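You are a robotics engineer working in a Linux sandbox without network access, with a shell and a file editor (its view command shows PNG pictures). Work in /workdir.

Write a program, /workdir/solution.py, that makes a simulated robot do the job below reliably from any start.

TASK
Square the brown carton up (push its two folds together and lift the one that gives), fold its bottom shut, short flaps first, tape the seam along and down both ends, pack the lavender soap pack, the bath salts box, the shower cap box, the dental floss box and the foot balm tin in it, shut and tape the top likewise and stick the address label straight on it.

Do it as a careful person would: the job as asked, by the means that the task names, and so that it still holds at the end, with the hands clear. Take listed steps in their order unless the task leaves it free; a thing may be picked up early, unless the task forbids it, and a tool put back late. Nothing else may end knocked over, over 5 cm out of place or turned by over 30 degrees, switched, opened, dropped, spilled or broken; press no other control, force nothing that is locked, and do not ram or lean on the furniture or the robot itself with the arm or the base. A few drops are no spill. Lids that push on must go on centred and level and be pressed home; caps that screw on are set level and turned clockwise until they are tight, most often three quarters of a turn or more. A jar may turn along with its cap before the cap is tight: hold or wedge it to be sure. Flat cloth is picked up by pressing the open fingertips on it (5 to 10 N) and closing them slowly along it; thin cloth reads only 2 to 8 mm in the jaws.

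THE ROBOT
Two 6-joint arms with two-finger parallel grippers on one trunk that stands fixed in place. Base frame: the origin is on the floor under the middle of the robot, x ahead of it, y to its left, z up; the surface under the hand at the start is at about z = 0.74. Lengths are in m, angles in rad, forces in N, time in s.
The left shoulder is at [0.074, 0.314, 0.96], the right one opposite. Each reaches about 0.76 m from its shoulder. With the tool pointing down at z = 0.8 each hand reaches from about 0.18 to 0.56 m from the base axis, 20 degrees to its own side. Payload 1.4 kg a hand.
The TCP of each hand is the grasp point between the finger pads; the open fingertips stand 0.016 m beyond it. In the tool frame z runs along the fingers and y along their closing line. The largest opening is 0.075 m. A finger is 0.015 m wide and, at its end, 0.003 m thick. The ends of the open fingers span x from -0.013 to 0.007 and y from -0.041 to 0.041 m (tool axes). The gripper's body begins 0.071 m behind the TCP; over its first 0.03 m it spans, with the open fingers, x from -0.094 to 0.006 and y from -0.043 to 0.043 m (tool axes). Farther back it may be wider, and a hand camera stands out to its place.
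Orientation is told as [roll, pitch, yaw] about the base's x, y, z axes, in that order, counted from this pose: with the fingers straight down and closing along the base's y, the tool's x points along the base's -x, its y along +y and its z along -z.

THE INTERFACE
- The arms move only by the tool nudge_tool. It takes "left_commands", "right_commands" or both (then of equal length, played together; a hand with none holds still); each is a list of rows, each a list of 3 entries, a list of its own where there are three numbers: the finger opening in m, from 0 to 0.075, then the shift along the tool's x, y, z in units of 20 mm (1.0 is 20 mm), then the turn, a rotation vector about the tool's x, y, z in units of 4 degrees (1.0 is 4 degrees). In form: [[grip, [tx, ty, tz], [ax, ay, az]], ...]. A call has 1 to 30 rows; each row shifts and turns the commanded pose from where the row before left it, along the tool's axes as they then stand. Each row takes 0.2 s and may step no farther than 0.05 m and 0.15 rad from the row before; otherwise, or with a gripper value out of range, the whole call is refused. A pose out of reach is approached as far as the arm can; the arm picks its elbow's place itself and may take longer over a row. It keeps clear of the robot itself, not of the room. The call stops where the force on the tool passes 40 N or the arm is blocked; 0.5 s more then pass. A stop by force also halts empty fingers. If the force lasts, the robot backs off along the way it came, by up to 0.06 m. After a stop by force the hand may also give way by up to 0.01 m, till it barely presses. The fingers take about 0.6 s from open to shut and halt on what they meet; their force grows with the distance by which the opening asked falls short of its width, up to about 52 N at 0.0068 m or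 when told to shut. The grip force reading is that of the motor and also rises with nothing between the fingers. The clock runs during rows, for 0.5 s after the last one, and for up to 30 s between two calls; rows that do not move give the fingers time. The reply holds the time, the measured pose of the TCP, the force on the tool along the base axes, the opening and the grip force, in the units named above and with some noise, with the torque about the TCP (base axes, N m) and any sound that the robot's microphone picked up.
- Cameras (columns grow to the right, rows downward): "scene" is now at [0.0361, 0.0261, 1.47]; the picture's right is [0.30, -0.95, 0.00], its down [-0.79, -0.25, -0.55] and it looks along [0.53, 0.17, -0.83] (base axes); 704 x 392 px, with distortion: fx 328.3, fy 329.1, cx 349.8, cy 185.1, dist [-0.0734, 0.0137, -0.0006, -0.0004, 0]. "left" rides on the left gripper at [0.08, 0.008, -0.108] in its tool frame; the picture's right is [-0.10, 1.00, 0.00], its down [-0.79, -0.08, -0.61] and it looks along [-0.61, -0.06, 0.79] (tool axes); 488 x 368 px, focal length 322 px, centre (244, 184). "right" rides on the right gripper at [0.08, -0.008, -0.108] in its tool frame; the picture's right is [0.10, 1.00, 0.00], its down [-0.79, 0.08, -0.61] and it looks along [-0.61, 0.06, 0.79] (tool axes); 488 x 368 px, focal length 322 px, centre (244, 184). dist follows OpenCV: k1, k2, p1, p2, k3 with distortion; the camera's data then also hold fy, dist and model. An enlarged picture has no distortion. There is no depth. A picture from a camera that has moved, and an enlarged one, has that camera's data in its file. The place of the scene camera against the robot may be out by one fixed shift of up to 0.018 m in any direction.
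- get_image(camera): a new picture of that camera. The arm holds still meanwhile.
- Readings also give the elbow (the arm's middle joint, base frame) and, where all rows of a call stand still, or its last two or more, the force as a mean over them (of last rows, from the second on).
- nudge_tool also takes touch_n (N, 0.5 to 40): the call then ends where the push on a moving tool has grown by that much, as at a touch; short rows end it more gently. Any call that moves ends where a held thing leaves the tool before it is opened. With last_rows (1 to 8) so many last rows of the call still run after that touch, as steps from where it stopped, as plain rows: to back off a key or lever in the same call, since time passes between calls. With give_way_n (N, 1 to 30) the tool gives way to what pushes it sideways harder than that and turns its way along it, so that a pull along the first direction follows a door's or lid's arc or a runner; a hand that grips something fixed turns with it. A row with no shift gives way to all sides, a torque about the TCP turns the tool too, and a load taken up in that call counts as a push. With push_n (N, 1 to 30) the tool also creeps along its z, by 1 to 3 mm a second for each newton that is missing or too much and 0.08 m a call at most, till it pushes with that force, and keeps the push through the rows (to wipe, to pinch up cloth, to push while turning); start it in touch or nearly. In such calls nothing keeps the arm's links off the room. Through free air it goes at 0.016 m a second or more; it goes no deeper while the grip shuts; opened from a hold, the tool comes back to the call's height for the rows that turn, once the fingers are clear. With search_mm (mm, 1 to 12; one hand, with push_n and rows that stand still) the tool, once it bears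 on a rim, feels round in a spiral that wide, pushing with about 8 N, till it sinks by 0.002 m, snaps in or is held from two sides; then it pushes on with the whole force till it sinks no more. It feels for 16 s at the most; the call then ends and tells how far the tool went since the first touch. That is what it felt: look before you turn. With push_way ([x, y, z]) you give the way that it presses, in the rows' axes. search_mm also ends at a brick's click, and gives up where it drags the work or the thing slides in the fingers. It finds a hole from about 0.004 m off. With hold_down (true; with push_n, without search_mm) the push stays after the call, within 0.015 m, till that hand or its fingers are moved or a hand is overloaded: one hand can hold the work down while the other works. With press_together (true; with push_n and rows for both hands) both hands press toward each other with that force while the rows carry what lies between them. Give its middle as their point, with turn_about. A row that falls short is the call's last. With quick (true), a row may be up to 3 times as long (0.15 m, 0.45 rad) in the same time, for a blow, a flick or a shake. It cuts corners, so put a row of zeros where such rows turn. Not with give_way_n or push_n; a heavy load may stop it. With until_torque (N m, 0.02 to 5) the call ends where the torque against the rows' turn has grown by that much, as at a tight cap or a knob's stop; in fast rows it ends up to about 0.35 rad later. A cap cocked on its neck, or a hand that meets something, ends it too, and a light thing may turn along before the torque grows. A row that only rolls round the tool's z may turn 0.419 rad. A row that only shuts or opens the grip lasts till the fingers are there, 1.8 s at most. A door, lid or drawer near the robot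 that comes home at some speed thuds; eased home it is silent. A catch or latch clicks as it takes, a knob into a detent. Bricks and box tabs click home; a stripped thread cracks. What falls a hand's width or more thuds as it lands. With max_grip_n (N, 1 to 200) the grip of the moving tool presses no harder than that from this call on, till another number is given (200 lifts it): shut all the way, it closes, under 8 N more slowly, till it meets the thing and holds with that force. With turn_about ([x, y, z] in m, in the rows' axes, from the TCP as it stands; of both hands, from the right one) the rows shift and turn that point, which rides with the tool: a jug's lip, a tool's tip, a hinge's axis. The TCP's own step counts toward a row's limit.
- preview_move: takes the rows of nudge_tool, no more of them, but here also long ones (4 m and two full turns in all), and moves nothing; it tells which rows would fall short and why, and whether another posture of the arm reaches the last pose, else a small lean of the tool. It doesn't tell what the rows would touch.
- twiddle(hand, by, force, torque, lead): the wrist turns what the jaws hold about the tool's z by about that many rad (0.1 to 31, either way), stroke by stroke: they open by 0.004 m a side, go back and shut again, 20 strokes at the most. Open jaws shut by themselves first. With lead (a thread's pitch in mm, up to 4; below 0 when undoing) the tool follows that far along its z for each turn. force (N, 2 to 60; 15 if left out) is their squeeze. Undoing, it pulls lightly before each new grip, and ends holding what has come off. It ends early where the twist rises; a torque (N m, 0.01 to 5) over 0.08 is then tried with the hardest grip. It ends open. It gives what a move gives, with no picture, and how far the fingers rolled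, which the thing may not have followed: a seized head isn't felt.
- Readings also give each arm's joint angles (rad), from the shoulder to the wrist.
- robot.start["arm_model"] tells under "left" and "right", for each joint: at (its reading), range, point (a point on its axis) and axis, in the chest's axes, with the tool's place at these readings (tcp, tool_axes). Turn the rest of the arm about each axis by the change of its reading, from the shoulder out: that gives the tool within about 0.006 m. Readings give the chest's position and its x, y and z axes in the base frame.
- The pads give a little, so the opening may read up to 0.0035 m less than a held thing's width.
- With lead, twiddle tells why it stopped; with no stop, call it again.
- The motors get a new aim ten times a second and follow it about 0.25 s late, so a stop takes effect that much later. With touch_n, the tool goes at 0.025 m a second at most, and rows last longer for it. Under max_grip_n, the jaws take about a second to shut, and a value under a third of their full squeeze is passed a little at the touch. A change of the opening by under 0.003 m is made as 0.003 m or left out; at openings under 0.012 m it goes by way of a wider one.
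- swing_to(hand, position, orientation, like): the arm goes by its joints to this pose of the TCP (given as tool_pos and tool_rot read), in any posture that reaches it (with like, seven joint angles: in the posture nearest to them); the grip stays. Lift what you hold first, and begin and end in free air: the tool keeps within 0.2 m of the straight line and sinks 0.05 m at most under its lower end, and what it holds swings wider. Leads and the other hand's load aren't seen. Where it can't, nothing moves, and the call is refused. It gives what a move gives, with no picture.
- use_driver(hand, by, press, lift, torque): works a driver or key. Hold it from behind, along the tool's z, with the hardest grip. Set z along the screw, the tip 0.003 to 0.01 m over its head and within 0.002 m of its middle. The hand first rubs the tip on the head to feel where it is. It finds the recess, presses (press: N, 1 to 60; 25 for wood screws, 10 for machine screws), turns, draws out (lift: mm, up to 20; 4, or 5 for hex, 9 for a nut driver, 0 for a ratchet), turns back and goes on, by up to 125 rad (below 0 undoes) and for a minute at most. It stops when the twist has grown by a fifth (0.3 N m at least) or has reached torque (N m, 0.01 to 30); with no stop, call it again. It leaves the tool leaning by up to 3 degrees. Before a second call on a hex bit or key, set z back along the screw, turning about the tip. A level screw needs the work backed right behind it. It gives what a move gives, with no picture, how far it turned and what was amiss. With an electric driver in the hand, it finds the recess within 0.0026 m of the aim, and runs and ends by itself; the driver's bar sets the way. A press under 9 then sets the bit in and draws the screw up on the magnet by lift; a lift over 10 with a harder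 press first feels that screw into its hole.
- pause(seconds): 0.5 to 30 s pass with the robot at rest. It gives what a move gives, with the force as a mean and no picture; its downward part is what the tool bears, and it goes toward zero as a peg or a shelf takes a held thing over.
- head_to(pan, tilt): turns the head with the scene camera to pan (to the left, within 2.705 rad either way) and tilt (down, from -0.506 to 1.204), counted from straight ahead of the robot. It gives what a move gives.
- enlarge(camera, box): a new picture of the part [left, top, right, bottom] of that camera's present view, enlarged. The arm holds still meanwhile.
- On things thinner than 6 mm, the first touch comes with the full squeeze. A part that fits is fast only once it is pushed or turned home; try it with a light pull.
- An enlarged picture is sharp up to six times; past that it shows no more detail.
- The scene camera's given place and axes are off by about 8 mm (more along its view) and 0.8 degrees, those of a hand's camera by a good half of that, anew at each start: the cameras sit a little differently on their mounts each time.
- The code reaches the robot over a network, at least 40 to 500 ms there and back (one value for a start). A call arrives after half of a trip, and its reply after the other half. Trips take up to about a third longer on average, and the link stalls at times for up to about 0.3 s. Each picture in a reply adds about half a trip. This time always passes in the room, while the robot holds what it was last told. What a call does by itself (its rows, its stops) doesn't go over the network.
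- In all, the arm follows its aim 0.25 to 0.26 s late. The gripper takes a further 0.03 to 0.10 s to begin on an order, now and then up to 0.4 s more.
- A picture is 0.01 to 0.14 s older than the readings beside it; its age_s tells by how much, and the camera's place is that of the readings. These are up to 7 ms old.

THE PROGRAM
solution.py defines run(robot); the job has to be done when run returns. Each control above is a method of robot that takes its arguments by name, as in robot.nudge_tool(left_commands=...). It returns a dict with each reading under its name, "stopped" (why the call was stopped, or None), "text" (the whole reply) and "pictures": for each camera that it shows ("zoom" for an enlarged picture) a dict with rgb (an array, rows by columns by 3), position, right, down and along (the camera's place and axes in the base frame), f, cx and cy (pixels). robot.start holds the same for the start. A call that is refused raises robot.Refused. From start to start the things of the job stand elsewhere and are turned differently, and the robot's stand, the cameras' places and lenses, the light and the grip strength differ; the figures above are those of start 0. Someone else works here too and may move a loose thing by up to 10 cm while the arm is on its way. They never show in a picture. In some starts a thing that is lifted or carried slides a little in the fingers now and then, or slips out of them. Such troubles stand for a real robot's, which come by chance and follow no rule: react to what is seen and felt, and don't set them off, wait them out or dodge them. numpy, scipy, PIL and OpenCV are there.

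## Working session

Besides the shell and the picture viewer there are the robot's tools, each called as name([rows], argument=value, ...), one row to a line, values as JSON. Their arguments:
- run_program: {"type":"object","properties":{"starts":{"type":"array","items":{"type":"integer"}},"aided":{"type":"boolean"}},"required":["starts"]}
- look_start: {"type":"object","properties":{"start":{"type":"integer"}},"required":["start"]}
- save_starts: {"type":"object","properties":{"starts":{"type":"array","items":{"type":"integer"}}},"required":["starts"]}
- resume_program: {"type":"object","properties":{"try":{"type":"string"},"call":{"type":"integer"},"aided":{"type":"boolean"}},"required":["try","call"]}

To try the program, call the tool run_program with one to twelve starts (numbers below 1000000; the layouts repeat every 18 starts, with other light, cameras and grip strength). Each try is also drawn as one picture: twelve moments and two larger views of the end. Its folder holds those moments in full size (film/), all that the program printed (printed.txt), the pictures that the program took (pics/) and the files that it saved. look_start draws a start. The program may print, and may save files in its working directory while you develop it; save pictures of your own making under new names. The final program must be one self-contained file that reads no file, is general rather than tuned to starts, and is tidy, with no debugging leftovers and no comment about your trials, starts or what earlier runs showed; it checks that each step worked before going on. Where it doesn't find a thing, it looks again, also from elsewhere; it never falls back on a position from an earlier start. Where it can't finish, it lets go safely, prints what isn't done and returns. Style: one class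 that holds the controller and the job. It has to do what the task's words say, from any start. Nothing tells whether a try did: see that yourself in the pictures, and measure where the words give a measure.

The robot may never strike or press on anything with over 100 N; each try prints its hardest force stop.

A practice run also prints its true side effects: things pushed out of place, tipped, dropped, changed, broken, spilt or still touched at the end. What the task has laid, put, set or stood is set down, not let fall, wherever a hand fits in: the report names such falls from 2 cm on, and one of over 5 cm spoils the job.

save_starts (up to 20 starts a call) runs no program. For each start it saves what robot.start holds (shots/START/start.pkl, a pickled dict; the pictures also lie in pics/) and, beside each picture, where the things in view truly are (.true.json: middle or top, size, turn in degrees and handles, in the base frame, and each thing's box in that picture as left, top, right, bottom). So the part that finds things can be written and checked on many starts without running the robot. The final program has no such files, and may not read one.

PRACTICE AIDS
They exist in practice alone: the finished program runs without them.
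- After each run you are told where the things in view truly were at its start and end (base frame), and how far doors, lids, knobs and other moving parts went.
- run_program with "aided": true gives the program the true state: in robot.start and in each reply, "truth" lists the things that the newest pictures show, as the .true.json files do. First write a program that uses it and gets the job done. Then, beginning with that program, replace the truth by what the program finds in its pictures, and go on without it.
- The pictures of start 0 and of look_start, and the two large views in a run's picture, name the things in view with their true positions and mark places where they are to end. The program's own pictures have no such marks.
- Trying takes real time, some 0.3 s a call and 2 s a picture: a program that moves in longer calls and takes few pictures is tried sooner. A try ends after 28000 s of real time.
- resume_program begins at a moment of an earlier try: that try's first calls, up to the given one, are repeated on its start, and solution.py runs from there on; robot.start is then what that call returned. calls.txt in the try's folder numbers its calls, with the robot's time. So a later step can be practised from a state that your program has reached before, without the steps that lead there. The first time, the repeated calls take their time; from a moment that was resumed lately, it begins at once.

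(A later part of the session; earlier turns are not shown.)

run_program(starts=[2,8,9,10,11,12,13,14,15,16,17,6], aided=true)

```text
start 2: the program ran to its end; ended at 852 s after 432 calls; force stops 0; side effects: none; picture: runs/102_start2/film.png
truly, at the start (base frame, m): brown carton middle [0.298, 0.084, 0.742], turned -95.0 degrees; lavender soap pack middle [0.351, 0.502, 0.754], turned 3.0 degrees; brown carton inside top [0.253, 0.088, 0.818], turned -95.0 degrees; bath salts box middle [0.31, 0.286, 0.759], turned -138.0 degrees; shower cap box middle [0.334, 0.407, 0.751], turned -97.0 degrees; dental floss box middle [0.434, 0.345, 0.75], turned 90.0 degrees; foot balm tin middle [0.254, 0.429, 0.752], turned 131.0 degrees; brown carton left wall middle [0.3, 0.119, 0.748], turned to 2.0 degrees (shut 90.0, open 0.0); brown carton back wall middle [0.286, -0.065, 0.751], turned to 178.0 degrees (shut 90.0, open 0.0); brown carton front bottom flap middle [0.209, 0.092, 0.742], turned to 0.0 degrees (shut 90.0, open 0.0); brown carton left bottom flap middle [0.216, 0.126, 0.748], turned to 0.0 degrees (shut 90.0, open 0.0); brown carton back bottom flap middle [0.197, -0.058, 0.751], turned to 0.0 degrees (shut 90.0, open 0.0); brown carton front top flap middle [0.386, 0.077, 0.742], turned to 0.0 degrees (shut 90.0, open 0.0); brown carton left top flap middle [0.385, 0.113, 0.748], turned to 0.0 degrees (shut 90.0, open 0.0); brown carton back top flap middle [0.374, -0.072, 0.751], turned to 0.0 degrees (shut 90.0, open 0.0); blue tape gun middle [0.399, -0.349, 0.769], turned 28.0 degrees
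truly, at the end (base frame, m): brown carton middle [0.462, -0.026, 0.792], turned -132.0 degrees; lavender soap pack middle [0.41, 0.084, 0.761], turned 52.0 degrees; brown carton inside top [0.404, 0.025, 0.748], turned -132.0 degrees; bath salts box middle [0.347, 0.01, 0.766], turned -136.0 degrees; shower cap box middle [0.385, -0.055, 0.758], turned 45.0 degrees; dental floss box middle [0.434, 0.345, 0.75], turned 90.0 degrees; foot balm tin middle [0.254, 0.429, 0.752], turned 131.0 degrees; address label middle [0.635, -0.138, 0.815], turned -82.0 degrees; blue tape gun middle [0.353, -0.374, 0.769], turned 33.0 degrees; wall lamp plug middle [0.498, 0.662, 1.122], turned -90.0 degrees; brown carton back top flap middle [0.343, 0.072, 0.881], turned to 0.5 degrees (shut 90.0, open 0.0); brown carton right top flap middle [0.324, -0.065, 0.877], turned to -7.9 degrees (shut 90.0, open 0.0); brown carton left top flap middle [0.479, 0.109, 0.877], turned to -5.1 degrees (shut 90.0, open 0.0); brown carton back wall middle [0.343, 0.072, 0.792], turned to 92.5 degrees (shut 90.0, open 0.0); brown carton right wall middle [0.328, -0.06, 0.792], turned to 87.5 degrees (shut 90.0, open 0.0); brown carton left wall middle [0.477, 0.107, 0.792], turned to 87.5 degrees (shut 90.0, open 0.0)
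truly, parts that move: brown carton left wall turns from 90 (shut) to 0 (open) degrees: 2 at the start, 2 to 135 on the way, 87.5 at the end; brown carton back wall turns from 90 (shut) to 0 (open) degrees: 178 at the start, 45 to 178 on the way, 92.5 at the end; brown carton front bottom flap turns from 90 (shut) to 0 (open) degrees: 0 at the start, -10.4 to 90.3 on the way, 90.2 at the end; brown carton left bottom flap turns from 90 (shut) to 0 (open) degrees: 0 at the start, 0 to 149.2 on the way, 89.9 at the end; brown carton back bottom flap turns from 90 (shut) to 0 (open) degrees: 0 at the start, -84.3 to 90.4 on the way, 90.1 at the end; brown carton front top flap turns from 90 (shut) to 0 (open) degrees: 0 at the start, -2.8 to 2.3 on the way, -1.3 at the end; brown carton left top flap turns from 90 (shut) to 0 (open) degrees: 0 at the start, -16.5 to 1.6 on the way, -5.1 at the end; brown carton back top flap turns from 90 (shut) to 0 (open) degrees: 0 at the start, -0.4 to 2 on the way, 0.5 at the end
?still dental floss box [-8, 3, 0] 0.021819732470699776
? step 11 the dental floss box has been moved pack:2360 shift:2330 take:2027
?still dental floss box [-8, 3, 0] 0.021514460053718612
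? step 11 the dental floss box has been moved pack:2360 shift:2330 take:2027
?still dental floss box [-8, 3, 0] 0.02247076445917865
? step 11 the dental floss box has been moved pack:2360 shift:2330 take:2027
?still dental floss box [-8, 3, 0] 0.021429412424471807
? step 11 the dental floss box has been moved pack:2360 shift:2330 take:2027

start 8: the program ran to its end; ended at 1357 s after 701 calls; force stops 0; side effects: none; picture: runs/102_start8/film.png
truly, at the start (base frame, m): brown carton middle [0.451, -0.115, 0.742], turned 7.0 degrees; lavender soap pack middle [0.319, 0.248, 0.754], turned -105.0 degrees; brown carton inside top [0.456, -0.159, 0.818], turned 7.0 degrees; bath salts box middle [0.408, 0.332, 0.759], turned -54.0 degrees; shower cap box middle [0.413, 0.115, 0.751], turned 127.0 degrees; dental floss box middle [0.465, 0.225, 0.75], turned -3.0 degrees; foot balm tin middle [0.546, 0.294, 0.752], turned -44.0 degrees; brown carton left wall middle [0.416, -0.119, 0.748], turned to 2.0 degrees (shut 90.0, open 0.0); brown carton left top flap middle [0.405, -0.035, 0.748], turned to 0.0 degrees (shut 90.0, open 0.0); brown carton left bottom flap middle [0.426, -0.204, 0.748], turned to 0.0 degrees (shut 90.0, open 0.0); brown carton front top flap middle [0.44, -0.027, 0.742], turned to 0.0 degrees (shut 90.0, open 0.0); brown carton front bottom flap middle [0.462, -0.203, 0.742], turned to 0.0 degrees (shut 90.0, open 0.0); brown carton back wall middle [0.599, -0.097, 0.751], turned to 178.0 degrees (shut 90.0, open 0.0); brown carton back top flap middle [0.589, -0.008, 0.751], turned to 0.0 degrees (shut 90.0, open 0.0); brown carton back bottom flap middle [0.61, -0.185, 0.751], turned to 0.0 degrees (shut 90.0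, open 0.0); wall lamp plug middle [0.597, 0.512, 1.122], turned -90.0 degrees
truly, at the end (base frame, m): brown carton middle [0.436, -0.151, 0.792], turned 148.0 degrees; address label middle [0.461, -0.111, 0.845], turned -121.0 degrees; wall lamp plug middle [0.597, 0.512, 1.122], turned -90.0 degrees; blue tape gun middle [0.529, -0.348, 0.769], turned -2.0 degrees; brown carton front top flap middle [0.456, -0.118, 0.843], turned to 90.2 degrees (shut 90.0, open 0.0); brown carton right top flap middle [0.415, -0.048, 0.839], turned to 90.0 degrees (shut 90.0, open 0.0); brown carton left top flap middle [0.54, -0.125, 0.839], turned to 90.0 degrees (shut 90.0, open 0.0)
truly, parts that move: brown carton left wall turns from 90 (shut) to 0 (open) degrees: 2 at the start, 2 to 135 on the way, 90.7 at the end; brown carton left top flap turns from 90 (shut) to 0 (open) degrees: 0 at the start, -20.2 to 134.1 on the way, 90 at the end; brown carton left bottom flap turns from 90 (shut) to 0 (open) degrees: 0 at the start, -0.1 to 156.5 on the way, 89.7 at the end; brown carton front top flap turns from 90 (shut) to 0 (open) degrees: 0 at the start, -2.8 to 90.3 on the way, 90.2 at the end; brown carton front bottom flap turns from 90 (shut) to 0 (open) degrees: 0 at the start, -12.6 to 90.4 on the way, 90 at the end; brown carton back wall turns from 90 (shut) to 0 (open) degrees: 178 at the start, 45 to 178 on the way, 89.3 at the end; brown carton back top flap turns from 90 (shut) to 0 (open) degrees: 0 at the start, -1.4 to 90.3 on the way, 90.3 at the end; brown carton back bottom flap turns from 90 (shut) to 0 (open) degrees: 0 at the start, -85.6 to 90.4 on the way, 90 at the end
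The carton is packed, taped and labelled.

start 9: the program ran to its end; ended at 808 s after 393 calls; force stops 0; side effects: none; picture: runs/102_start9/film.png
truly, at the start (base frame, m): brown carton middle [0.39, -0.009, 0.742], turned -94.0 degrees; lavender soap pack middle [0.247, 0.201, 0.754], turned -23.0 degrees; brown carton inside top [0.345, -0.005, 0.818], turned -94.0 degrees; bath salts box middle [0.32, 0.286, 0.759], turned 7.0 degrees; shower cap box middle [0.41, 0.227, 0.751], turned -90.0 degrees; dental floss box middle [0.445, 0.325, 0.75], turned 57.0 degrees; foot balm tin middle [0.326, 0.407, 0.752], turned 90.0 degrees; address label middle [0.591, -0.138, 0.815], turned -92.0 degrees; brown carton back bottom flap middle [0.291, -0.152, 0.751], turned to 0.0 degrees (shut 90.0, open 0.0); brown carton back wall middle [0.379, -0.158, 0.751], turned to 178.0 degrees (shut 90.0, open 0.0); brown carton front bottom flap middle [0.301, -0.002, 0.742], turned to 0.0 degrees (shut 90.0, open 0.0); brown carton left bottom flap middle [0.308, 0.032, 0.748], turned to 0.0 degrees (shut 90.0, open 0.0); brown carton left wall middle [0.392, 0.027, 0.748], turned to 2.0 degrees (shut 90.0, open 0.0); brown carton back top flap middle [0.468, -0.164, 0.751], turned to 0.0 degrees (shut 90.0, open 0.0); brown carton front top flap middle [0.478, -0.015, 0.742], turned to 0.0 degrees (shut 90.0, open 0.0); brown carton left top flap middle [0.477, 0.021, 0.748], turned to 0.0 degrees (shut 90.0, open 0.0)
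truly, at the end (base frame, m): lavender soap pack middle [0.247, 0.201, 0.754], turned -23.0 degrees; brown carton inside top [0.435, -0.188, 0.911], turned 121.0 degrees; bath salts box middle [0.32, 0.286, 0.759], turned 7.0 degrees; shower cap box middle [0.41, 0.227, 0.751], turned -90.0 degrees; dental floss box middle [0.445, 0.325, 0.75], turned 57.0 degrees; foot balm tin middle [0.326, 0.407, 0.752], turned 90.0 degrees; address label middle [0.591, -0.138, 0.815], turned -92.0 degrees; blue tape gun middle [0.287, -0.411, 0.769], turned -24.0 degrees; brown carton back wall middle [0.366, -0.221, 0.866], turned to 92.5 degrees (shut 90.0, open 0.0); brown carton back bottom flap middle [0.398, -0.202, 0.917], turned to 90.3 degrees (shut 90.0, open 0.0); brown carton left bottom flap middle [0.472, -0.248, 0.912], turned to 92.6 degrees (shut 90.0, open 0.0); brown carton left wall middle [0.49, -0.281, 0.866], turned to 87.5 degrees (shut 90.0, open 0.0); brown carton back top flap middle [0.366, -0.221, 0.778], turned to 0.5 degrees (shut 90.0, open 0.0); wall lamp plug middle [0.498, 0.612, 1.122], turned -90.0 degrees; brown carton right bottom flap middle [0.394, -0.122, 0.911], turned to 94.0 degrees (shut 90.0, open 0.0); brown carton front bottom flap middle [0.468, -0.168, 0.917], turned to 90.4 degrees (shut 90.0, open 0.0)
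truly, parts that move: brown carton back bottom flap turns from 90 (shut) to 0 (open) degrees: 0 at the start, -88.1 to 90.4 on the way, 90.3 at the end; brown carton back wall turns from 90 (shut) to 0 (open) degrees: 178 at the start, 45 to 178 on the way, 92.5 at the end; brown carton front bottom flap turns from 90 (shut) to 0 (open) degrees: 0 at the start, -6.7 to 90.4 on the way, 90.4 at the end; brown carton left bottom flap turns from 90 (shut) to 0 (open) degrees: 0 at the start, 0 to 153.7 on the way, 92.6 at the end; brown carton left wall turns from 90 (shut) to 0 (open) degrees: 2 at the start, 2 to 135 on the way, 87.5 at the end; brown carton back top flap turns from 90 (shut) to 0 (open) degrees: 0 at the start, -1.3 to 1.4 on the way, 0.5 at the end; brown carton front top flap turns from 90 (shut) to 0 (open) degrees: 0 at the start, 0 to 9.8 on the way, 1.1 at the end; brown carton left top flap turns from 90 (shut) to 0 (open) degrees: 0 at the start, 0 to 0 on the way, 0 at the end
? step 6 the tape gun does not get round the corner tape:2204 run_tape:2238 round_corner:2159
? step 6 the tape gun does not get round the corner tape:2204 run_tape:2238 round_corner:2159
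?desync right [-72, 10, -12, -17, -64, -40]
?still gun False 0.11556773006431147
? step 6 the gun has been moved tape:2200 take:2027
? step 6 the right hand cannot reach that far tape:2200 take:2025 travel:908

start 10: the program ran to its end; ended at 1689 s after 758 calls; force stops 0; side effects: none; picture: runs/102_start10/film.png
truly, at the start (base frame, m): brown carton middle [0.374, -0.124, 0.742], turned -95.0 degrees; lavender soap pack middle [0.397, 0.047, 0.754], turned 100.0 degrees; brown carton inside top [0.33, -0.12, 0.818], turned -95.0 degrees; bath salts box middle [0.299, 0.207, 0.759], turned -24.0 degrees; shower cap box middle [0.487, 0.109, 0.751], turned -96.0 degrees; dental floss box middle [0.452, 0.25, 0.75], turned 20.0 degrees; foot balm tin middle [0.406, 0.15, 0.752], turned 100.0 degrees; address label middle [0.603, -0.29, 0.815], turned -91.0 degrees; brown carton left bottom flap middle [0.293, -0.081, 0.748], turned to 0.0 degrees (shut 90.0, open 0.0); brown carton front bottom flap middle [0.286, -0.115, 0.742], turned to 0.0 degrees (shut 90.0, open 0.0); brown carton left wall middle [0.377, -0.089, 0.748], turned to 2.0 degrees (shut 90.0, open 0.0); brown carton back bottom flap middle [0.271, -0.265, 0.751], turned to 0.0 degrees (shut 90.0, open 0.0); brown carton back wall middle [0.36, -0.273, 0.751], turned to 178.0 degrees (shut 90.0, open 0.0); brown carton left top flap middle [0.462, -0.097, 0.748], turned to 0.0 degrees (shut 90.0, open 0.0); brown carton front top flap middle [0.462, -0.132, 0.742], turned to 0.0 degrees (shut 90.0, open 0.0); brown carton back top flap middle [0.448, -0.282, 0.751], turned to 0.0 degrees (shut 90.0, open 0.0)
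truly, at the end (base frame, m): brown carton middle [0.433, -0.156, 0.792], turned 147.0 degrees; address label middle [0.466, -0.122, 0.845], turned -122.0 degrees; wall lamp plug middle [0.548, 0.462, 1.122], turned -90.0 degrees; blue tape gun middle [0.467, -0.508, 0.769], turned 24.0 degrees; brown carton front top flap middle [0.454, -0.124, 0.843], turned to 90.2 degrees (shut 90.0, open 0.0); brown carton right top flap middle [0.413, -0.053, 0.839], turned to 90.0 degrees (shut 90.0, open 0.0); brown carton left top flap middle [0.537, -0.131, 0.839], turned to 90.0 degrees (shut 90.0, open 0.0)
truly, parts that move: brown carton left bottom flap turns from 90 (shut) to 0 (open) degrees: 0 at the start, -2.7 to 154.4 on the way, 89.7 at the end; brown carton front bottom flap turns from 90 (shut) to 0 (open) degrees: 0 at the start, -10.8 to 90.4 on the way, 90 at the end; brown carton left wall turns from 90 (shut) to 0 (open) degrees: 2 at the start, 2 to 135 on the way, 90.5 at the end; brown carton back bottom flap turns from 90 (shut) to 0 (open) degrees: 0 at the start, -88.2 to 90.4 on the way, 90 at the end; brown carton back wall turns from 90 (shut) to 0 (open) degrees: 178 at the start, 45 to 178 on the way, 89.5 at the end; brown carton left top flap turns from 90 (shut) to 0 (open) degrees: 0 at the start, -15.7 to 134.3 on the way, 90 at the end; brown carton front top flap turns from 90 (shut) to 0 (open) degrees: 0 at the start, -0.8 to 90.3 on the way, 90.2 at the end; brown carton back top flap turns from 90 (shut) to 0 (open) degrees: 0 at the start, -1.9 to 90.3 on the way, 90.3 at the end
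? step 3 the flap is not between the fingers fold_short_flaps:1626 arrange:1755 drag:1853 take_flap:1788
? step 7 the flap is not between the fingers turn_over:2014 stand_on_end:1973 check_flap:1796
? step 7 the flap is not between the fingers turn_over:2014 stand_on_end:1973 check_flap:1796
? step 10 the flap is not between the fingers pack:2342 arrange:1755 drag:1853 take_flap:1788
The carton is packed, taped and labelled.

start 11: the program ran to its end; ended at 1355 s after 683 calls; force stops 0; side effects: none; picture: runs/102_start11/film.png
truly, at the start (base frame, m): brown carton middle [0.37, -0.054, 0.742], turned -74.0 degrees; lavender soap pack middle [0.371, 0.216, 0.754], turned 108.0 degrees; brown carton inside top [0.328, -0.066, 0.818], turned -74.0 degrees; bath salts box middle [0.341, 0.342, 0.759], turned -155.0 degrees; shower cap box middle [0.45, 0.168, 0.751], turned 82.0 degrees; dental floss box middle [0.227, 0.081, 0.75], turned -163.0 degrees; foot balm tin middle [0.236, 0.22, 0.752], turned 171.0 degrees; address label middle [0.625, -0.309, 0.815], turned -89.0 degrees; brown carton front bottom flap middle [0.285, -0.079, 0.742], turned to 0.0 degrees (shut 90.0, open 0.0); brown carton left bottom flap middle [0.279, -0.044, 0.748], turned to 0.0 degrees (shut 90.0, open 0.0); brown carton back bottom flap middle [0.327, -0.223, 0.751], turned to 0.0 degrees (shut 90.0, open 0.0); brown carton left wall middle [0.361, -0.02, 0.748], turned to 2.0 degrees (shut 90.0, open 0.0); brown carton back wall middle [0.412, -0.198, 0.751], turned to 178.0 degrees (shut 90.0, open 0.0); brown carton front top flap middle [0.456, -0.029, 0.742], turned to 0.0 degrees (shut 90.0, open 0.0); brown carton left top flap middle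 [0.442, 0.003, 0.748], turned to 0.0 degrees (shut 90.0, open 0.0); brown carton back top flap middle [0.497, -0.174, 0.751], turned to 0.0 degrees (shut 90.0, open 0.0)
truly, at the end (base frame, m): brown carton middle [0.412, -0.188, 0.792], turned 147.0 degrees; address label middle [0.442, -0.149, 0.845], turned -123.0 degrees; brown carton front top flap middle [0.433, -0.156, 0.843], turned to 90.2 degrees (shut 90.0, open 0.0); blue tape gun middle [0.485, -0.51, 0.769], turned 17.0 degrees; brown carton right top flap middle [0.392, -0.084, 0.839], turned to 90.0 degrees (shut 90.0, open 0.0); brown carton left top flap middle [0.517, -0.163, 0.839], turned to 90.0 degrees (shut 90.0, open 0.0); brown carton right wall middle [0.36, -0.063, 0.792], turned to 90.6 degrees (shut 90.0, open 0.0); brown carton back top flap middle [0.476, -0.091, 0.843], turned to 90.3 degrees (shut 90.0, open 0.0)
truly, parts that move: brown carton front bottom flap turns from 90 (shut) to 0 (open) degrees: 0 at the start, -12.1 to 90.4 on the way, 90 at the end; brown carton left bottom flap turns from 90 (shut) to 0 (open) degrees: 0 at the start, -0.5 to 151.8 on the way, 89.7 at the end; brown carton back bottom flap turns from 90 (shut) to 0 (open) degrees: 0 at the start, -86 to 90.4 on the way, 90 at the end; brown carton left wall turns from 90 (shut) to 0 (open) degrees: 2 at the start, 2 to 135 on the way, 90.6 at the end; brown carton back wall turns from 90 (shut) to 0 (open) degrees: 178 at the start, 45 to 178 on the way, 89.4 at the end; brown carton front top flap turns from 90 (shut) to 0 (open) degrees: 0 at the start, -3.2 to 90.3 on the way, 90.2 at the end; brown carton left top flap turns from 90 (shut) to 0 (open) degrees: 0 at the start, -17.4 to 134.2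 on the way, 90 at the end; brown carton back top flap turns from 90 (shut) to 0 (open) degrees: 0 at the start, -2.4 to 90.3 on the way, 90.3 at the end
The carton is packed, taped and labelled.

start 12: the program ran to its end; ended at 1305 s after 672 calls; force stops 0; side effects: none; picture: runs/102_start12/film.png
truly, at the start (base frame, m): brown carton middle [0.492, 0.017, 0.742], turned -113.0 degrees; lavender soap pack middle [0.315, 0.339, 0.754], turned -87.0 degrees; brown carton inside top [0.451, 0.034, 0.818], turned -113.0 degrees; bath salts box middle [0.483, 0.214, 0.759], turned -175.0 degrees; shower cap box middle [0.44, 0.417, 0.751], turned 140.0 degrees; dental floss box middle [0.393, 0.258, 0.75], turned -84.0 degrees; foot balm tin middle [0.32, 0.158, 0.752], turned 117.0 degrees; address label middle [0.671, -0.206, 0.815], turned -61.0 degrees; brown carton back bottom flap middle [0.351, -0.086, 0.751], turned to 0.0 degrees (shut 90.0, open 0.0); brown carton back wall middle [0.432, -0.121, 0.751], turned to 178.0 degrees (shut 90.0, open 0.0); brown carton left bottom flap middle [0.428, 0.083, 0.748], turned to 0.0 degrees (shut 90.0, open 0.0); brown carton front bottom flap middle [0.41, 0.052, 0.742], turned to 0.0 degrees (shut 90.0, open 0.0); brown carton back top flap middle [0.514, -0.156, 0.751], turned to 0.0 degrees (shut 90.0, open 0.0); brown carton left wall middle [0.506, 0.049, 0.748], turned to 2.0 degrees (shut 90.0, open 0.0); brown carton front top flap middle [0.573, -0.018, 0.742], turned to 0.0 degrees (shut 90.0, open 0.0); brown carton left top flap middle [0.584, 0.015, 0.748], turned to 0.0 degrees (shut 90.0, open 0.0)
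truly, at the end (base frame, m): brown carton middle [0.4, -0.191, 0.792], turned 136.0 degrees; address label middle [0.431, -0.154, 0.845], turned -133.0 degrees; blue tape gun middle [0.445, -0.378, 0.769], turned 5.0 degrees; wall lamp plug middle [0.547, 0.562, 1.122], turned -90.0 degrees; brown carton front top flap middle [0.427, -0.164, 0.843], turned to 90.2 degrees (shut 90.0, open 0.0); brown carton left top flap middle [0.507, -0.188, 0.839], turned to 90.0 degrees (shut 90.0, open 0.0); brown carton right top flap middle [0.401, -0.086, 0.839], turned to 90.0 degrees (shut 90.0, open 0.0); brown carton left wall middle [0.534, -0.215, 0.792], turned to 90.7 degrees (shut 90.0, open 0.0); brown carton back top flap middle [0.482, -0.11, 0.843], turned to 90.3 degrees (shut 90.0, open 0.0); brown carton right wall middle [0.375, -0.058, 0.792], turned to 90.7 degrees (shut 90.0, open 0.0)
truly, parts that move: brown carton back bottom flap turns from 90 (shut) to 0 (open) degrees: 0 at the start, -87.6 to 90.3 on the way, 90 at the end; brown carton back wall turns from 90 (shut) to 0 (open) degrees: 178 at the start, 45 to 178 on the way, 89.3 at the end; brown carton left bottom flap turns from 90 (shut) to 0 (open) degrees: 0 at the start, -0.5 to 152.5 on the way, 89.7 at the end; brown carton front bottom flap turns from 90 (shut) to 0 (open) degrees: 0 at the start, -12.1 to 90.4 on the way, 90 at the end; brown carton back top flap turns from 90 (shut) to 0 (open) degrees: 0 at the start, -2.1 to 90.3 on the way, 90.3 at the end; brown carton left wall turns from 90 (shut) to 0 (open) degrees: 2 at the start, 2 to 135 on the way, 90.7 at the end; brown carton front top flap turns from 90 (shut) to 0 (open) degrees: 0 at the start, -3.1 to 90.3 on the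 way, 90.2 at the end; brown carton left top flap turns from 90 (shut) to 0 (open) degrees: 0 at the start, -19.2 to 134.2 on the way, 90 at the end
The carton is packed, taped and labelled.

start 13: the program ran to its end; ended at 1332 s after 688 calls; force stops 0; side effects: none; picture: runs/102_start13/film.png
truly, at the start (base frame, m): brown carton middle [0.428, -0.11, 0.742], turned -103.0 degrees; lavender soap pack middle [0.347, 0.072, 0.754], turned 123.0 degrees; brown carton inside top [0.384, -0.099, 0.818], turned -103.0 degrees; bath salts box middle [0.486, 0.066, 0.759], turned -7.0 degrees; shower cap box middle [0.446, 0.258, 0.751], turned -111.0 degrees; dental floss box middle [0.29, 0.272, 0.75], turned -25.0 degrees; foot balm tin middle [0.385, 0.172, 0.752], turned -78.0 degrees; address label middle [0.665, -0.236, 0.815], turned -117.0 degrees; brown carton front bottom flap middle [0.341, -0.089, 0.742], turned to 0.0 degrees (shut 90.0, open 0.0); brown carton left bottom flap middle [0.353, -0.056, 0.748], turned to 0.0 degrees (shut 90.0, open 0.0); brown carton back bottom flap middle [0.307, -0.235, 0.751], turned to 0.0 degrees (shut 90.0, open 0.0); brown carton left wall middle [0.436, -0.075, 0.748], turned to 2.0 degrees (shut 90.0, open 0.0); brown carton back wall middle [0.394, -0.256, 0.751], turned to 178.0 degrees (shut 90.0, open 0.0); brown carton left top flap middle [0.518, -0.095, 0.748], turned to 0.0 degrees (shut 90.0, open 0.0); brown carton front top flap middle [0.514, -0.13, 0.742], turned to 0.0 degrees (shut 90.0, open 0.0); brown carton back top flap middle [0.48, -0.276, 0.751], turned to 0.0 degrees (shut 90.0, open 0.0)
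truly, at the end (base frame, m): brown carton middle [0.379, -0.276, 0.792], turned 132.0 degrees; address label middle [0.45, -0.207, 0.845], turned -137.0 degrees; brown carton front top flap middle [0.407, -0.25, 0.843], turned to 90.2 degrees (shut 90.0, open 0.0); wall lamp plug middle [0.548, 0.462, 1.122], turned -90.0 degrees; brown carton left top flap middle [0.486, -0.279, 0.839], turned to 90.0 degrees (shut 90.0, open 0.0); brown carton right top flap middle [0.386, -0.171, 0.839], turned to 90.0 degrees (shut 90.0, open 0.0); brown carton back top flap middle [0.465, -0.2, 0.843], turned to 90.3 degrees (shut 90.0, open 0.0); blue tape gun middle [0.458, -0.527, 0.769], turned -8.0 degrees; brown carton left wall middle [0.511, -0.308, 0.792], turned to 90.5 degrees (shut 90.0, open 0.0); brown carton right wall middle [0.361, -0.142, 0.792], turned to 90.5 degrees (shut 90.0, open 0.0); brown carton back wall middle [0.493, -0.174, 0.792], turned to 89.5 degrees (shut 90.0, open 0.0)
truly, parts that move: brown carton front bottom flap turns from 90 (shut) to 0 (open) degrees: 0 at the start, -12.7 to 90.4 on the way, 90 at the end; brown carton left bottom flap turns from 90 (shut) to 0 (open) degrees: 0 at the start, -0.6 to 156.3 on the way, 89.7 at the end; brown carton back bottom flap turns from 90 (shut) to 0 (open) degrees: 0 at the start, -88.8 to 90.4 on the way, 90 at the end; brown carton left wall turns from 90 (shut) to 0 (open) degrees: 2 at the start, 2 to 135 on the way, 90.5 at the end; brown carton back wall turns from 90 (shut) to 0 (open) degrees: 178 at the start, 45 to 178 on the way, 89.5 at the end; brown carton left top flap turns from 90 (shut) to 0 (open) degrees: 0 at the start, -18.5 to 134.4 on the way, 90 at the end; brown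 carton front top flap turns from 90 (shut) to 0 (open) degrees: 0 at the start, -2.7 to 90.3 on the way, 90.2 at the end; brown carton back top flap turns from 90 (shut) to 0 (open) degrees: 0 at the start, -1.2 to 90.3 on the way, 90.3 at the end
?still dental floss box False 0.06362645542394967
? step 11 the dental floss box has been moved pack:2360 shift:2330 take:2027
The carton is packed, taped and labelled.

start 14: the program ran to its end; ended at 179 s after 124 calls; force stops 0; side effects: none; picture: runs/102_start14/film.png
truly, at the start (base frame, m): brown carton middle [0.429, -0.108, 0.742], turned -83.0 degrees; lavender soap pack middle [0.305, 0.27, 0.754], turned 131.0 degrees; brown carton inside top [0.385, -0.114, 0.818], turned -83.0 degrees; bath salts box middle [0.377, 0.169, 0.759], turned 103.0 degrees; shower cap box middle [0.46, 0.124, 0.751], turned 115.0 degrees; dental floss box middle [0.401, 0.303, 0.75], turned -9.0 degrees; foot balm tin middle [0.355, 0.064, 0.752], turned 88.0 degrees; address label middle [0.651, -0.292, 0.815], turned -56.0 degrees; brown carton front bottom flap middle [0.341, -0.12, 0.742], turned to 0.0 degrees (shut 90.0, open 0.0); brown carton left bottom flap middle [0.34, -0.085, 0.748], turned to 0.0 degrees (shut 90.0, open 0.0); brown carton back bottom flap middle [0.36, -0.269, 0.751], turned to 0.0 degrees (shut 90.0, open 0.0); brown carton left wall middle [0.424, -0.074, 0.748], turned to 2.0 degrees (shut 90.0, open 0.0); brown carton back wall middle [0.448, -0.257, 0.751], turned to 178.0 degrees (shut 90.0, open 0.0); brown carton left top flap middle [0.509, -0.063, 0.748], turned to 0.0 degrees (shut 90.0, open 0.0); brown carton front top flap middle [0.517, -0.097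, 0.742], turned to 0.0 degrees (shut 90.0, open 0.0); brown carton back top flap middle [0.536, -0.246, 0.751], turned to 0.0 degrees (shut 90.0, open 0.0)
truly, at the end (base frame, m): lavender soap pack middle [0.305, 0.27, 0.754], turned 131.0 degrees; brown carton inside top [0.381, -0.116, 0.818], turned -83.0 degrees; bath salts box middle [0.377, 0.169, 0.759], turned 103.0 degrees; shower cap box middle [0.46, 0.124, 0.751], turned 115.0 degrees; dental floss box middle [0.401, 0.303, 0.75], turned -9.0 degrees; foot balm tin middle [0.355, 0.064, 0.752], turned 88.0 degrees; address label middle [0.651, -0.292, 0.815], turned -56.0 degrees; wall lamp plug middle [0.548, 0.462, 1.122], turned -90.0 degrees; brown carton back bottom flap middle [0.355, -0.27, 0.751], turned to 0.4 degrees (shut 90.0, open 0.0); blue tape gun middle [0.39, -0.637, 0.769], turned -130.0 degrees; brown carton back wall middle [0.444, -0.259, 0.751], turned to 178.0 degrees (shut 90.0, open 0.0); brown carton front bottom flap middle [0.337, -0.121, 0.742], turned to 0.3 degrees (shut 90.0, open 0.0); brown carton back top flap middle [0.532, -0.248, 0.751], turned to 0.0 degrees (shut 90.0, open 0.0); brown carton left bottom flap middle [0.337, -0.086, 0.748], turned to 0.0 degrees (shut 90.0, open 0.0)
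truly, parts that move: brown carton front bottom flap turns from 90 (shut) to 0 (open) degrees: 0 at the start, 0 to 0.3 on the way, 0.3 at the end; brown carton left bottom flap turns from 90 (shut) to 0 (open) degrees: 0 at the start, 0 to 0 on the way, 0 at the end; brown carton back bottom flap turns from 90 (shut) to 0 (open) degrees: 0 at the start, 0 to 0.4 on the way, 0.4 at the end; brown carton left wall turns from 90 (shut) to 0 (open) degrees: 2 at the start, 2 to 2 on the way, 2 at the end; brown carton back wall turns from 90 (shut) to 0 (open) degrees: 178 at the start, 178 to 178 on the way, 178 at the end; brown carton left top flap turns from 90 (shut) to 0 (open) degrees: 0 at the start, 0 to 0 on the way, 0 at the end; brown carton front top flap turns from 90 (shut) to 0 (open) degrees: 0 at the start, 0 to 0 on the way, 0 at the end; brown carton back top flap turns from 90 (shut) to 0 (open) degrees: 0 at the start, 0 to 0 on the way, 0 at the end
? step 2 the back flap has not come up square_up:1573 raise_flap:1456
? step 2 the back flap has not come up square_up:1573 raise_flap:1456
? step 2 the back flap has not come up square_up:1573 raise_flap:1456
? step 2 the back flap has not come up square_up:1573 raise_flap:1456

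start 15: the program ran to its end; ended at 928 s after 490 calls; force stops 0; side effects: none; picture: runs/102_start15/film.png
truly, at the start (base frame, m): lavender soap pack middle [0.405, 0.323, 0.754], turned 75.0 degrees; brown carton inside top [0.468, 0.061, 0.818], turned -107.0 degrees; bath salts box middle [0.492, 0.264, 0.759], turned -71.0 degrees; shower cap box middle [0.582, 0.262, 0.751], turned -70.0 degrees; dental floss box middle [0.609, 0.453, 0.75], turned 93.0 degrees; foot balm tin middle [0.516, 0.367, 0.752], turned -170.0 degrees; address label middle [0.768, -0.033, 0.815], turned -59.0 degrees; brown carton back bottom flap middle [0.383, -0.07, 0.751], turned to 0.0 degrees (shut 90.0, open 0.0); brown carton front bottom flap middle [0.426, 0.074, 0.742], turned to 0.0 degrees (shut 90.0, open 0.0); brown carton left bottom flap middle [0.439, 0.107, 0.748], turned to 0.0 degrees (shut 90.0, open 0.0); brown carton back wall middle [0.468, -0.095, 0.751], turned to 178.0 degrees (shut 90.0, open 0.0); brown carton left wall middle [0.521, 0.082, 0.748], turned to 2.0 degrees (shut 90.0, open 0.0); brown carton back top flap middle [0.553, -0.12, 0.751], turned to 0.0 degrees (shut 90.0, open 0.0); brown carton front top flap middle [0.596, 0.024, 0.742], turned to 0.0 degrees (shut 90.0, open 0.0); brown carton left top flap middle [0.602, 0.058, 0.748], turned to 0.0 degrees (shut 90.0, open 0.0)
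truly, at the end (base frame, m): brown carton middle [0.401, 0.003, 0.792], turned 52.0 degrees; shower cap box middle [0.451, -0.126, 0.758], turned -134.0 degrees; dental floss box middle [0.609, 0.453, 0.75], turned 93.0 degrees; foot balm tin middle [0.516, 0.367, 0.752], turned -170.0 degrees; address label middle [0.768, -0.033, 0.815], turned -59.0 degrees; brown carton left top flap middle [0.392, -0.135, 0.877], turned to -8.1 degrees (shut 90.0, open 0.0); blue tape gun middle [0.498, -0.356, 0.769], turned 51.0 degrees; brown carton left wall middle [0.395, -0.13, 0.792], turned to 87.5 degrees (shut 90.0, open 0.0); brown carton front top flap middle [0.4, 0.003, 0.881], turned to -1.4 degrees (shut 90.0, open 0.0)
truly, parts that move: brown carton back bottom flap turns from 90 (shut) to 0 (open) degrees: 0 at the start, -85.5 to 90.4 on the way, 90.1 at the end; brown carton front bottom flap turns from 90 (shut) to 0 (open) degrees: 0 at the start, -8.5 to 90.4 on the way, 90.1 at the end; brown carton left bottom flap turns from 90 (shut) to 0 (open) degrees: 0 at the start, 0 to 152 on the way, 89.8 at the end; brown carton back wall turns from 90 (shut) to 0 (open) degrees: 178 at the start, 45 to 178 on the way, 92.5 at the end; brown carton left wall turns from 90 (shut) to 0 (open) degrees: 2 at the start, 2 to 135 on the way, 87.5 at the end; brown carton back top flap turns from 90 (shut) to 0 (open) degrees: 0 at the start, -0.8 to 1.5 on the way, 0.6 at the end; brown carton front top flap turns from 90 (shut) to 0 (open) degrees: 0 at the start, -3 to 3.7 on the way, -1.4 at the end; brown carton left top flap turns from 90 (shut) to 0 (open) degrees: 0 at the start, -20.5 to 1.4 on the way, -8.1 at the end
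? step 10 the carton has been moved pack:2342 arrange:1755 drag:1853 take_flap:1785
? step 10 the flap is not between the fingers pack:2342 arrange:1755 drag:1853 take_flap:1788
? step 10 the flap is not between the fingers pack:2342 arrange:1755 drag:1853 take_flap:1788
?still dental floss box [-21, 11, 0] 0.020377172006321474
? step 11 the dental floss box has been moved pack:2360 shift:2330 take:2027
?still dental floss box [-21, 11, 0] 0.019326799353704165
? step 11 the dental floss box has been moved pack:2360 shift:2330 take:2027
?still dental floss box [-21, 12, 0] 0.021632904378692232
? step 11 the dental floss box has been moved pack:2360 shift:2330 take:2027
?still dental floss box [-21, 11, 0] 0.020724507770274424
? step 11 the dental floss box has been moved pack:2360 shift:2330 take:2027

start 16: the program ran to its end; ended at 1307 s after 678 calls; force stops 0; side effects: none; picture: runs/102_start16/film.png
truly, at the start (base frame, m): lavender soap pack middle [0.321, 0.158, 0.754], turned -161.0 degrees; brown carton inside top [0.459, -0.085, 0.818], turned -99.0 degrees; bath salts box middle [0.437, 0.117, 0.759], turned -154.0 degrees; shower cap box middle [0.336, 0.249, 0.751], turned -40.0 degrees; dental floss box middle [0.452, 0.203, 0.75], turned 165.0 degrees; foot balm tin middle [0.389, 0.339, 0.752], turned 112.0 degrees; address label middle [0.7, -0.255, 0.815], turned -90.0 degrees; brown carton back bottom flap middle [0.393, -0.227, 0.751], turned to 0.0 degrees (shut 90.0, open 0.0); brown carton front bottom flap middle [0.416, -0.078, 0.742], turned to 0.0 degrees (shut 90.0, open 0.0); brown carton left bottom flap middle [0.425, -0.044, 0.748], turned to 0.0 degrees (shut 90.0, open 0.0); brown carton back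 wall middle [0.481, -0.24, 0.751], turned to 178.0 degrees (shut 90.0, open 0.0); wall lamp plug middle [0.548, 0.512, 1.122], turned -90.0 degrees; brown carton left wall middle [0.509, -0.057, 0.748], turned to 2.0 degrees (shut 90.0, open 0.0); brown carton back top flap middle [0.569, -0.253, 0.751], turned to 0.0 degrees (shut 90.0, open 0.0); brown carton front top flap middle [0.591, -0.105, 0.742], turned to 0.0 degrees (shut 90.0, open 0.0); brown carton left top flap middle [0.593, -0.07, 0.748], turned to 0.0 degrees (shut 90.0, open 0.0)
truly, at the end (base frame, m): brown carton middle [0.431, -0.167, 0.792], turned 148.0 degrees; address label middle [0.455, -0.124, 0.845], turned -121.0 degrees; blue tape gun middle [0.436, -0.44, 0.769], turned -11.0 degrees; wall lamp plug middle [0.548, 0.512, 1.122], turned -90.0 degrees; brown carton front top flap middle [0.451, -0.135, 0.843], turned to 90.2 degrees (shut 90.0, open 0.0); brown carton right top flap middle [0.409, -0.064, 0.839], turned to 90.0 degrees (shut 90.0, open 0.0); brown carton left top flap middle [0.535, -0.14, 0.839], turned to 90.0 degrees (shut 90.0, open 0.0); brown carton right wall middle [0.377, -0.044, 0.792], turned to 90.5 degrees (shut 90.0, open 0.0); brown carton back top flap middle [0.493, -0.07, 0.843], turned to 90.3 degrees (shut 90.0, open 0.0)
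truly, parts that move: brown carton back bottom flap turns from 90 (shut) to 0 (open) degrees: 0 at the start, -89.4 to 90.4 on the way, 90 at the end; brown carton front bottom flap turns from 90 (shut) to 0 (open) degrees: 0 at the start, -12.9 to 90.4 on the way, 90 at the end; brown carton left bottom flap turns from 90 (shut) to 0 (open) degrees: 0 at the start, -0.1 to 155.5 on the way, 89.7 at the end; brown carton back wall turns from 90 (shut) to 0 (open) degrees: 178 at the start, 45 to 178 on the way, 89.5 at the end; brown carton left wall turns from 90 (shut) to 0 (open) degrees: 2 at the start, 2 to 135 on the way, 90.5 at the end; brown carton back top flap turns from 90 (shut) to 0 (open) degrees: 0 at the start, -1 to 90.3 on the way, 90.3 at the end; brown carton front top flap turns from 90 (shut) to 0 (open) degrees: 0 at the start, -2.4 to 90.3 on the way, 90.2 at the end; brown carton left top flap turns from 90 (shut) to 0 (open) degrees: 0 at the start, -17.3 to 134.4 on the way, 90 at the end
? step 12 the foot balm tin is not between the fingers pack:2362 take:2032 check_grip:2046
The carton is packed, taped and labelled.

start 17: the program ran to its end; ended at 1981 s after 872 calls; force stops 0; side effects: none; picture: runs/102_start17/film.png
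truly, at the start (base frame, m): brown carton middle [0.325, -0.104, 0.742], turned -97.0 degrees; lavender soap pack middle [0.288, 0.191, 0.754], turned -162.0 degrees; brown carton inside top [0.281, -0.099, 0.818], turned -97.0 degrees; bath salts box middle [0.364, 0.092, 0.759], turned -103.0 degrees; shower cap box middle [0.446, 0.114, 0.751], turned -127.0 degrees; dental floss box middle [0.268, 0.339, 0.75], turned 151.0 degrees; foot balm tin middle [0.399, 0.204, 0.752], turned -50.0 degrees; address label middle [0.574, -0.249, 0.815], turned -71.0 degrees; brown carton left wall middle [0.329, -0.07, 0.748], turned to 2.0 degrees (shut 90.0, open 0.0); brown carton left bottom flap middle [0.245, -0.06, 0.748], turned to 0.0 degrees (shut 90.0, open 0.0); brown carton front bottom flap middle [0.237, -0.094, 0.742], turned to 0.0 degrees (shut 90.0, open 0.0); brown carton back wall middle [0.308, -0.253, 0.751], turned to 178.0 degrees (shut 90.0, open 0.0); brown carton left top flap middle [0.414, -0.079, 0.748], turned to 0.0 degrees (shut 90.0, open 0.0); brown carton front top flap middle [0.414, -0.115, 0.742], turned to 0.0 degrees (shut 90.0, open 0.0); brown carton back bottom flap middle [0.22, -0.243, 0.751], turned to 0.0 degrees (shut 90.0, open 0.0); brown carton back top flap middle [0.396, -0.264, 0.751], turned to 0.0 degrees (shut 90.0, open 0.0)
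truly, at the end (base frame, m): brown carton middle [0.348, -0.136, 0.792], turned 116.0 degrees; address label middle [0.389, -0.115, 0.845], turned -154.0 degrees; wall lamp plug middle [0.498, 0.512, 1.122], turned -90.0 degrees; blue tape gun middle [0.41, -0.467, 0.769], turned 9.0 degrees; brown carton left top flap middle [0.451, -0.168, 0.839], turned to 90.0 degrees (shut 90.0, open 0.0); brown carton front top flap middle [0.382, -0.119, 0.843], turned to 90.2 degrees (shut 90.0, open 0.0); brown carton left wall middle [0.467, -0.203, 0.792], turned to 90.5 degrees (shut 90.0, open 0.0); wall lamp cord middle [0.495, 0.446, 1.343]; brown carton back top flap middle [0.452, -0.086, 0.843], turned to 90.3 degrees (shut 90.0, open 0.0); brown carton right top flap middle [0.384, -0.037, 0.839], turned to 90.0 degrees (shut 90.0, open 0.0)
truly, parts that move: brown carton left wall turns from 90 (shut) to 0 (open) degrees: 2 at the start, 2 to 135 on the way, 90.5 at the end; brown carton left bottom flap turns from 90 (shut) to 0 (open) degrees: 0 at the start, -6.8 to 153.3 on the way, 89.7 at the end; brown carton front bottom flap turns from 90 (shut) to 0 (open) degrees: 0 at the start, -12.5 to 90.4 on the way, 90 at the end; brown carton back wall turns from 90 (shut) to 0 (open) degrees: 178 at the start, 45 to 178 on the way, 89.5 at the end; brown carton left top flap turns from 90 (shut) to 0 (open) degrees: 0 at the start, -19.9 to 134.2 on the way, 90 at the end; brown carton front top flap turns from 90 (shut) to 0 (open) degrees: 0 at the start, -3.5 to 90.3 on the way, 90.2 at the end; brown carton back bottom flap turns from 90 (shut) to 0 (open) degrees: 0 at the start, -83 to 90.4 on the way, 90 at the end; brown carton back top flap turns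 from 90 (shut) to 0 (open) degrees: 0 at the start, -2.3 to 90.3 on the way, 90.3 at the end
? step 2 the back flap has not come up square_up:1573 raise_flap:1456
? step 2 there is no room to square the carton up square_up:1575 plan_squaring:1518 demand:851
? step 7 the flap is not between the fingers turn_over:2014 stand_on_end:1973 check_flap:1796
?desync right [-124, 11, 180, -143, -132, -101]
? step 7 the flap is not between the fingers turn_over:2014 stand_on_end:1973 check_flap:1796
?desync right [-105, -22, 101, -70, -90, -75]
?desync right [-71, -34, 22, 8, -53, -55]
The carton is packed, taped and labelled.

start 6: the program crashed; ended at 36 s after 26 calls; force stops 0; side effects: none; picture: runs/102_start6/film.png
truly, at the start (base frame, m): lavender soap pack middle [0.339, -0.041, 0.754], turned 102.0 degrees; brown carton inside top [0.209, -0.213, 0.818], turned -140.0 degrees; bath salts box middle [0.385, -0.117, 0.759], turned -140.0 degrees; shower cap box middle [0.449, -0.18, 0.751], turned -132.0 degrees; dental floss box middle [0.518, -0.11, 0.75], turned 18.0 degrees; foot balm tin middle [0.419, 0.04, 0.752], turned -81.0 degrees; address label middle [0.251, -0.619, 0.815], turned -135.0 degrees; brown carton left top flap middle [0.32, -0.289, 0.748], turned to 0.0 degrees (shut 90.0, open 0.0); brown carton left wall middle [0.265, -0.224, 0.748], turned to 2.0 degrees (shut 90.0, open 0.0); brown carton front top flap middle [0.295, -0.315, 0.742], turned to 0.0 degrees (shut 90.0, open 0.0); brown carton left bottom flap middle [0.21, -0.159, 0.748], turned to 0.0 degrees (shut 90.0, open 0.0); brown carton back top flap middle [0.181, -0.412, 0.751], turned to 0.0 degrees (shut 90.0, open 0.0); brown carton front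 bottom flap middle [0.18, -0.179, 0.742], turned to 0.0 degrees (shut 90.0, open 0.0); brown carton back wall middle [0.124, -0.344, 0.751], turned to 178.0 degrees (shut 90.0, open 0.0); label feeder middle [0.269, -0.637, 0.777], turned -135.0 degrees
truly, at the end (base frame, m): brown carton middle [0.238, -0.247, 0.742], turned -140.0 degrees; lavender soap pack middle [0.339, -0.041, 0.754], turned 102.0 degrees; brown carton inside top [0.209, -0.213, 0.818], turned -140.0 degrees; bath salts box middle [0.385, -0.117, 0.759], turned -140.0 degrees; shower cap box middle [0.449, -0.18, 0.751], turned -132.0 degrees; dental floss box middle [0.518, -0.11, 0.75], turned 18.0 degrees; foot balm tin middle [0.419, 0.04, 0.752], turned -81.0 degrees; address label middle [0.251, -0.619, 0.815], turned -135.0 degrees; brown carton back top flap middle [0.181, -0.412, 0.751], turned to 0.0 degrees (shut 90.0, open 0.0); brown carton front top flap middle [0.295, -0.315, 0.742], turned to 0.0 degrees (shut 90.0, open 0.0); brown carton back wall middle [0.124, -0.344, 0.751], turned to 178.0 degrees (shut 90.0, open 0.0); brown carton left top flap middle [0.32, -0.289, 0.748], turned to 0.0 degrees (shut 90.0, open 0.0); brown carton left wall middle [0.265, -0.224, 0.748], turned to 2.0 degrees (shut 90.0, open 0.0); label feeder middle [0.269, -0.637, 0.777], turned -135.0 degrees; brown carton back bottom flap middle [0.066, -0.276, 0.751], turned to 0.0 degrees (shut 90.0, open 0.0); brown carton front bottom flap middle [0.18, -0.179, 0.742], turned to 0.0 degrees (shut 90.0, open 0.0)
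truly, parts that move: brown carton left top flap turns from 90 (shut) to 0 (open) degrees: 0 at the start, 0 to 0 on the way, 0 at the end; brown carton left wall turns from 90 (shut) to 0 (open) degrees: 2 at the start, 2 to 2 on the way, 2 at the end; brown carton front top flap turns from 90 (shut) to 0 (open) degrees: 0 at the start, 0 to 0 on the way, 0 at the end; brown carton left bottom flap turns from 90 (shut) to 0 (open) degrees: 0 at the start, 0 to 0 on the way, 0 at the end; brown carton back top flap turns from 90 (shut) to 0 (open) degrees: 0 at the start, 0 to 0 on the way, 0 at the end; brown carton front bottom flap turns from 90 (shut) to 0 (open) degrees: 0 at the start, 0 to 0 on the way, 0 at the end; brown carton back wall turns from 90 (shut) to 0 (open) degrees: 178 at the start, 178 to 178 on the way, 178 at the end; brown carton back bottom flap turns from 90 (shut) to 0 (open) degrees: 0 at the start, 0 to 0 on the way, 0 at the end
Traceback (most recent call last):
  File "solution.py", line 2633, in run
    def run(robot): s=go(robot)
                      ~~^^^^^^^
  File "solution.py", line 2624, in go
    try: s.work()
         ~~~~~~^^
  File "solution.py", line 2532, in work
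    step(*arguments)
    ~~~~^^^^^^^^^^^^
  File "solution.py", line 1099, in look_round
    if self.calibrate():
       ~~~~~~~~~~~~~~^^
  File "solution.py", line 1309, in calibrate
    self.errors[hand] + np.r_[self.rough_errors([p for p in pictures if p['hand'] == hand], ARM_ERRORS[:6]), np.zeros(6)]
                              ~~~~~~~~~~~~~~~~~^^^^^^^^^^^^^^^^^^^^^^^^^^^^^^^^^^^^^^^^^^^^^^^^^^^^^^^^^^^^
  File "solution.py", line 1272, in rough_errors
    hand, panels, views = pictures[0]['hand'], self.panels(), []
                          ~~~~~~~~^^^
IndexError: list index out of range
```

```bash
cd /workdir && cp solution.py keep_102.py; for i in 14 17; do echo == $i; grep -a '^!pinch\|^pinch\|^roll\|^!glance\|^!ripple\|^? ' runs/102_start$i/log.txt | sed -E 's/ l\[[^ ]*//; s/C\[[^ ]*//' | head -12 | cut -c1-150; done; for i in 2 8 9 10 11 12 13 15 16; do echo -n "$i: "; awk '/^# 3 /{exit} {print}' runs/102_start$i/log.txt | grep -a '^pinch\|^roll\|^!glance' | sed -E 's/ l\[[^ ]*//; s/C\[[^ ]*//; s/!glance right//; s/\] \[[^]]*\] \[/] [/' | tr '\n' '|' | tr -d ' ' | cut -c1-200; echo; done
```

```text
== 14
!pinch [55] [0, 16, 44, 104]
!glance right [0, 0, 0] [0, 0, 0, 0] [4, 103]
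!ripple -70(0) 5(4) 2(10) -70(0)
pinch r[130,-5,98]F[0,16,-4]w65.9  
roll r[131,18,83]F[0,15,-2]w56.2  
!ripple -2(11) -8(9) -23(4) 3(16)
? step 2 the back flap has not come up square_up:1573 raise_flap:1456
!pinch [53] [0, 15, 44, 104]
!glance right [-1, 0, 0] [0, 0, 0, 0] [3, 107]
!ripple -70(0) -9(4) 0(11) -70(0)
pinch r[128,-4,99]F[-1,18,-3]w65.9  
roll r[129,18,85]F[0,14,-2]w55.9  
== 17
!pinch [47] [-1, 30, 52, 94]
!glance right [-1, 4, 0] [0, 0, -1, 0] [6, 100]
!ripple -70(0) 5(4) -3(5) -70(0)
pinch r[124,-1,95]F[0,18,-4]w67.0  
roll r[124,24,76]F[0,15,-2]w56.2  
!ripple -5(11) -12(11) -26(4) 5(13)
? step 2 the back flap has not come up square_up:1573 raise_flap:1456
!pinch [55] [-1, 29, 51, 110]
!glance right [0, 4, 0] [0, 0, -2, 0] [11, 103]
!ripple -70(0) 10(4) -5(6) -70(0)
pinch r[132,-1,96]F[0,17,-3]w67.0  
roll r[133,30,75]F[0,18,-4]w66.2 BBF=-50.1  
2: [1,0,-1][9,97]|pinchr[64,0,98]F[-1,14,-3]w69.6|rollr[65,32,77]F[0,15,-1]w69.5BBF=-51.5|

8: [0,-1,0][4,99]|pinchr[65,-1,97]F[0,14,-4]w69.3|rollr[65,27,81]F[0,14,-1]w69.3BBF=-45.1|

9: [1,-6,1][18,74]|pinchr[65,-1,99]F[-1,14,-3]w68.8|rollr[67,24,75]F[0,12,1]w68.8BBF=-54.4|

10: [1,-1,-1][5,94]|pinchr[63,-1,100]F[0,16,-3]w65.8|rollr[65,32,80]F[1,17,-2]w65.8BBF=-50.4|

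11: [-2,-1,0][5,100]|pinchr[131,-3,98]F[0,18,-4]w67.6|rollr[132,28,80]F[0,18,-3]w67.3BBF=-45.5|

12: [-1,-1,0][5,92]|pinchr[130,-3,96]F[1,20,-3]w68.3|rollr[132,31,73]F[1,15,0]w68.3BBF=-57.7|

13: [0,-1,1][5,96]|pinchr[67,1,96]F[0,17,-4]w65.5|rollr[66,37,74]F[1,16,-2]w65.5BBF=-54|

15: [-2,1,-3][18,99]|pinchr[134,-4,94]F[-1,14,-6]w71.0|rollr[131,35,73]F[0,16,-3]w69.4BBF=-54.8|

16: [1,-1,0][4,99]|pinchr[63,0,98]F[-1,17,-2]w70.7|rollr[65,26,81]F[0,15,-1]w70.7BBF=-45.7|
```

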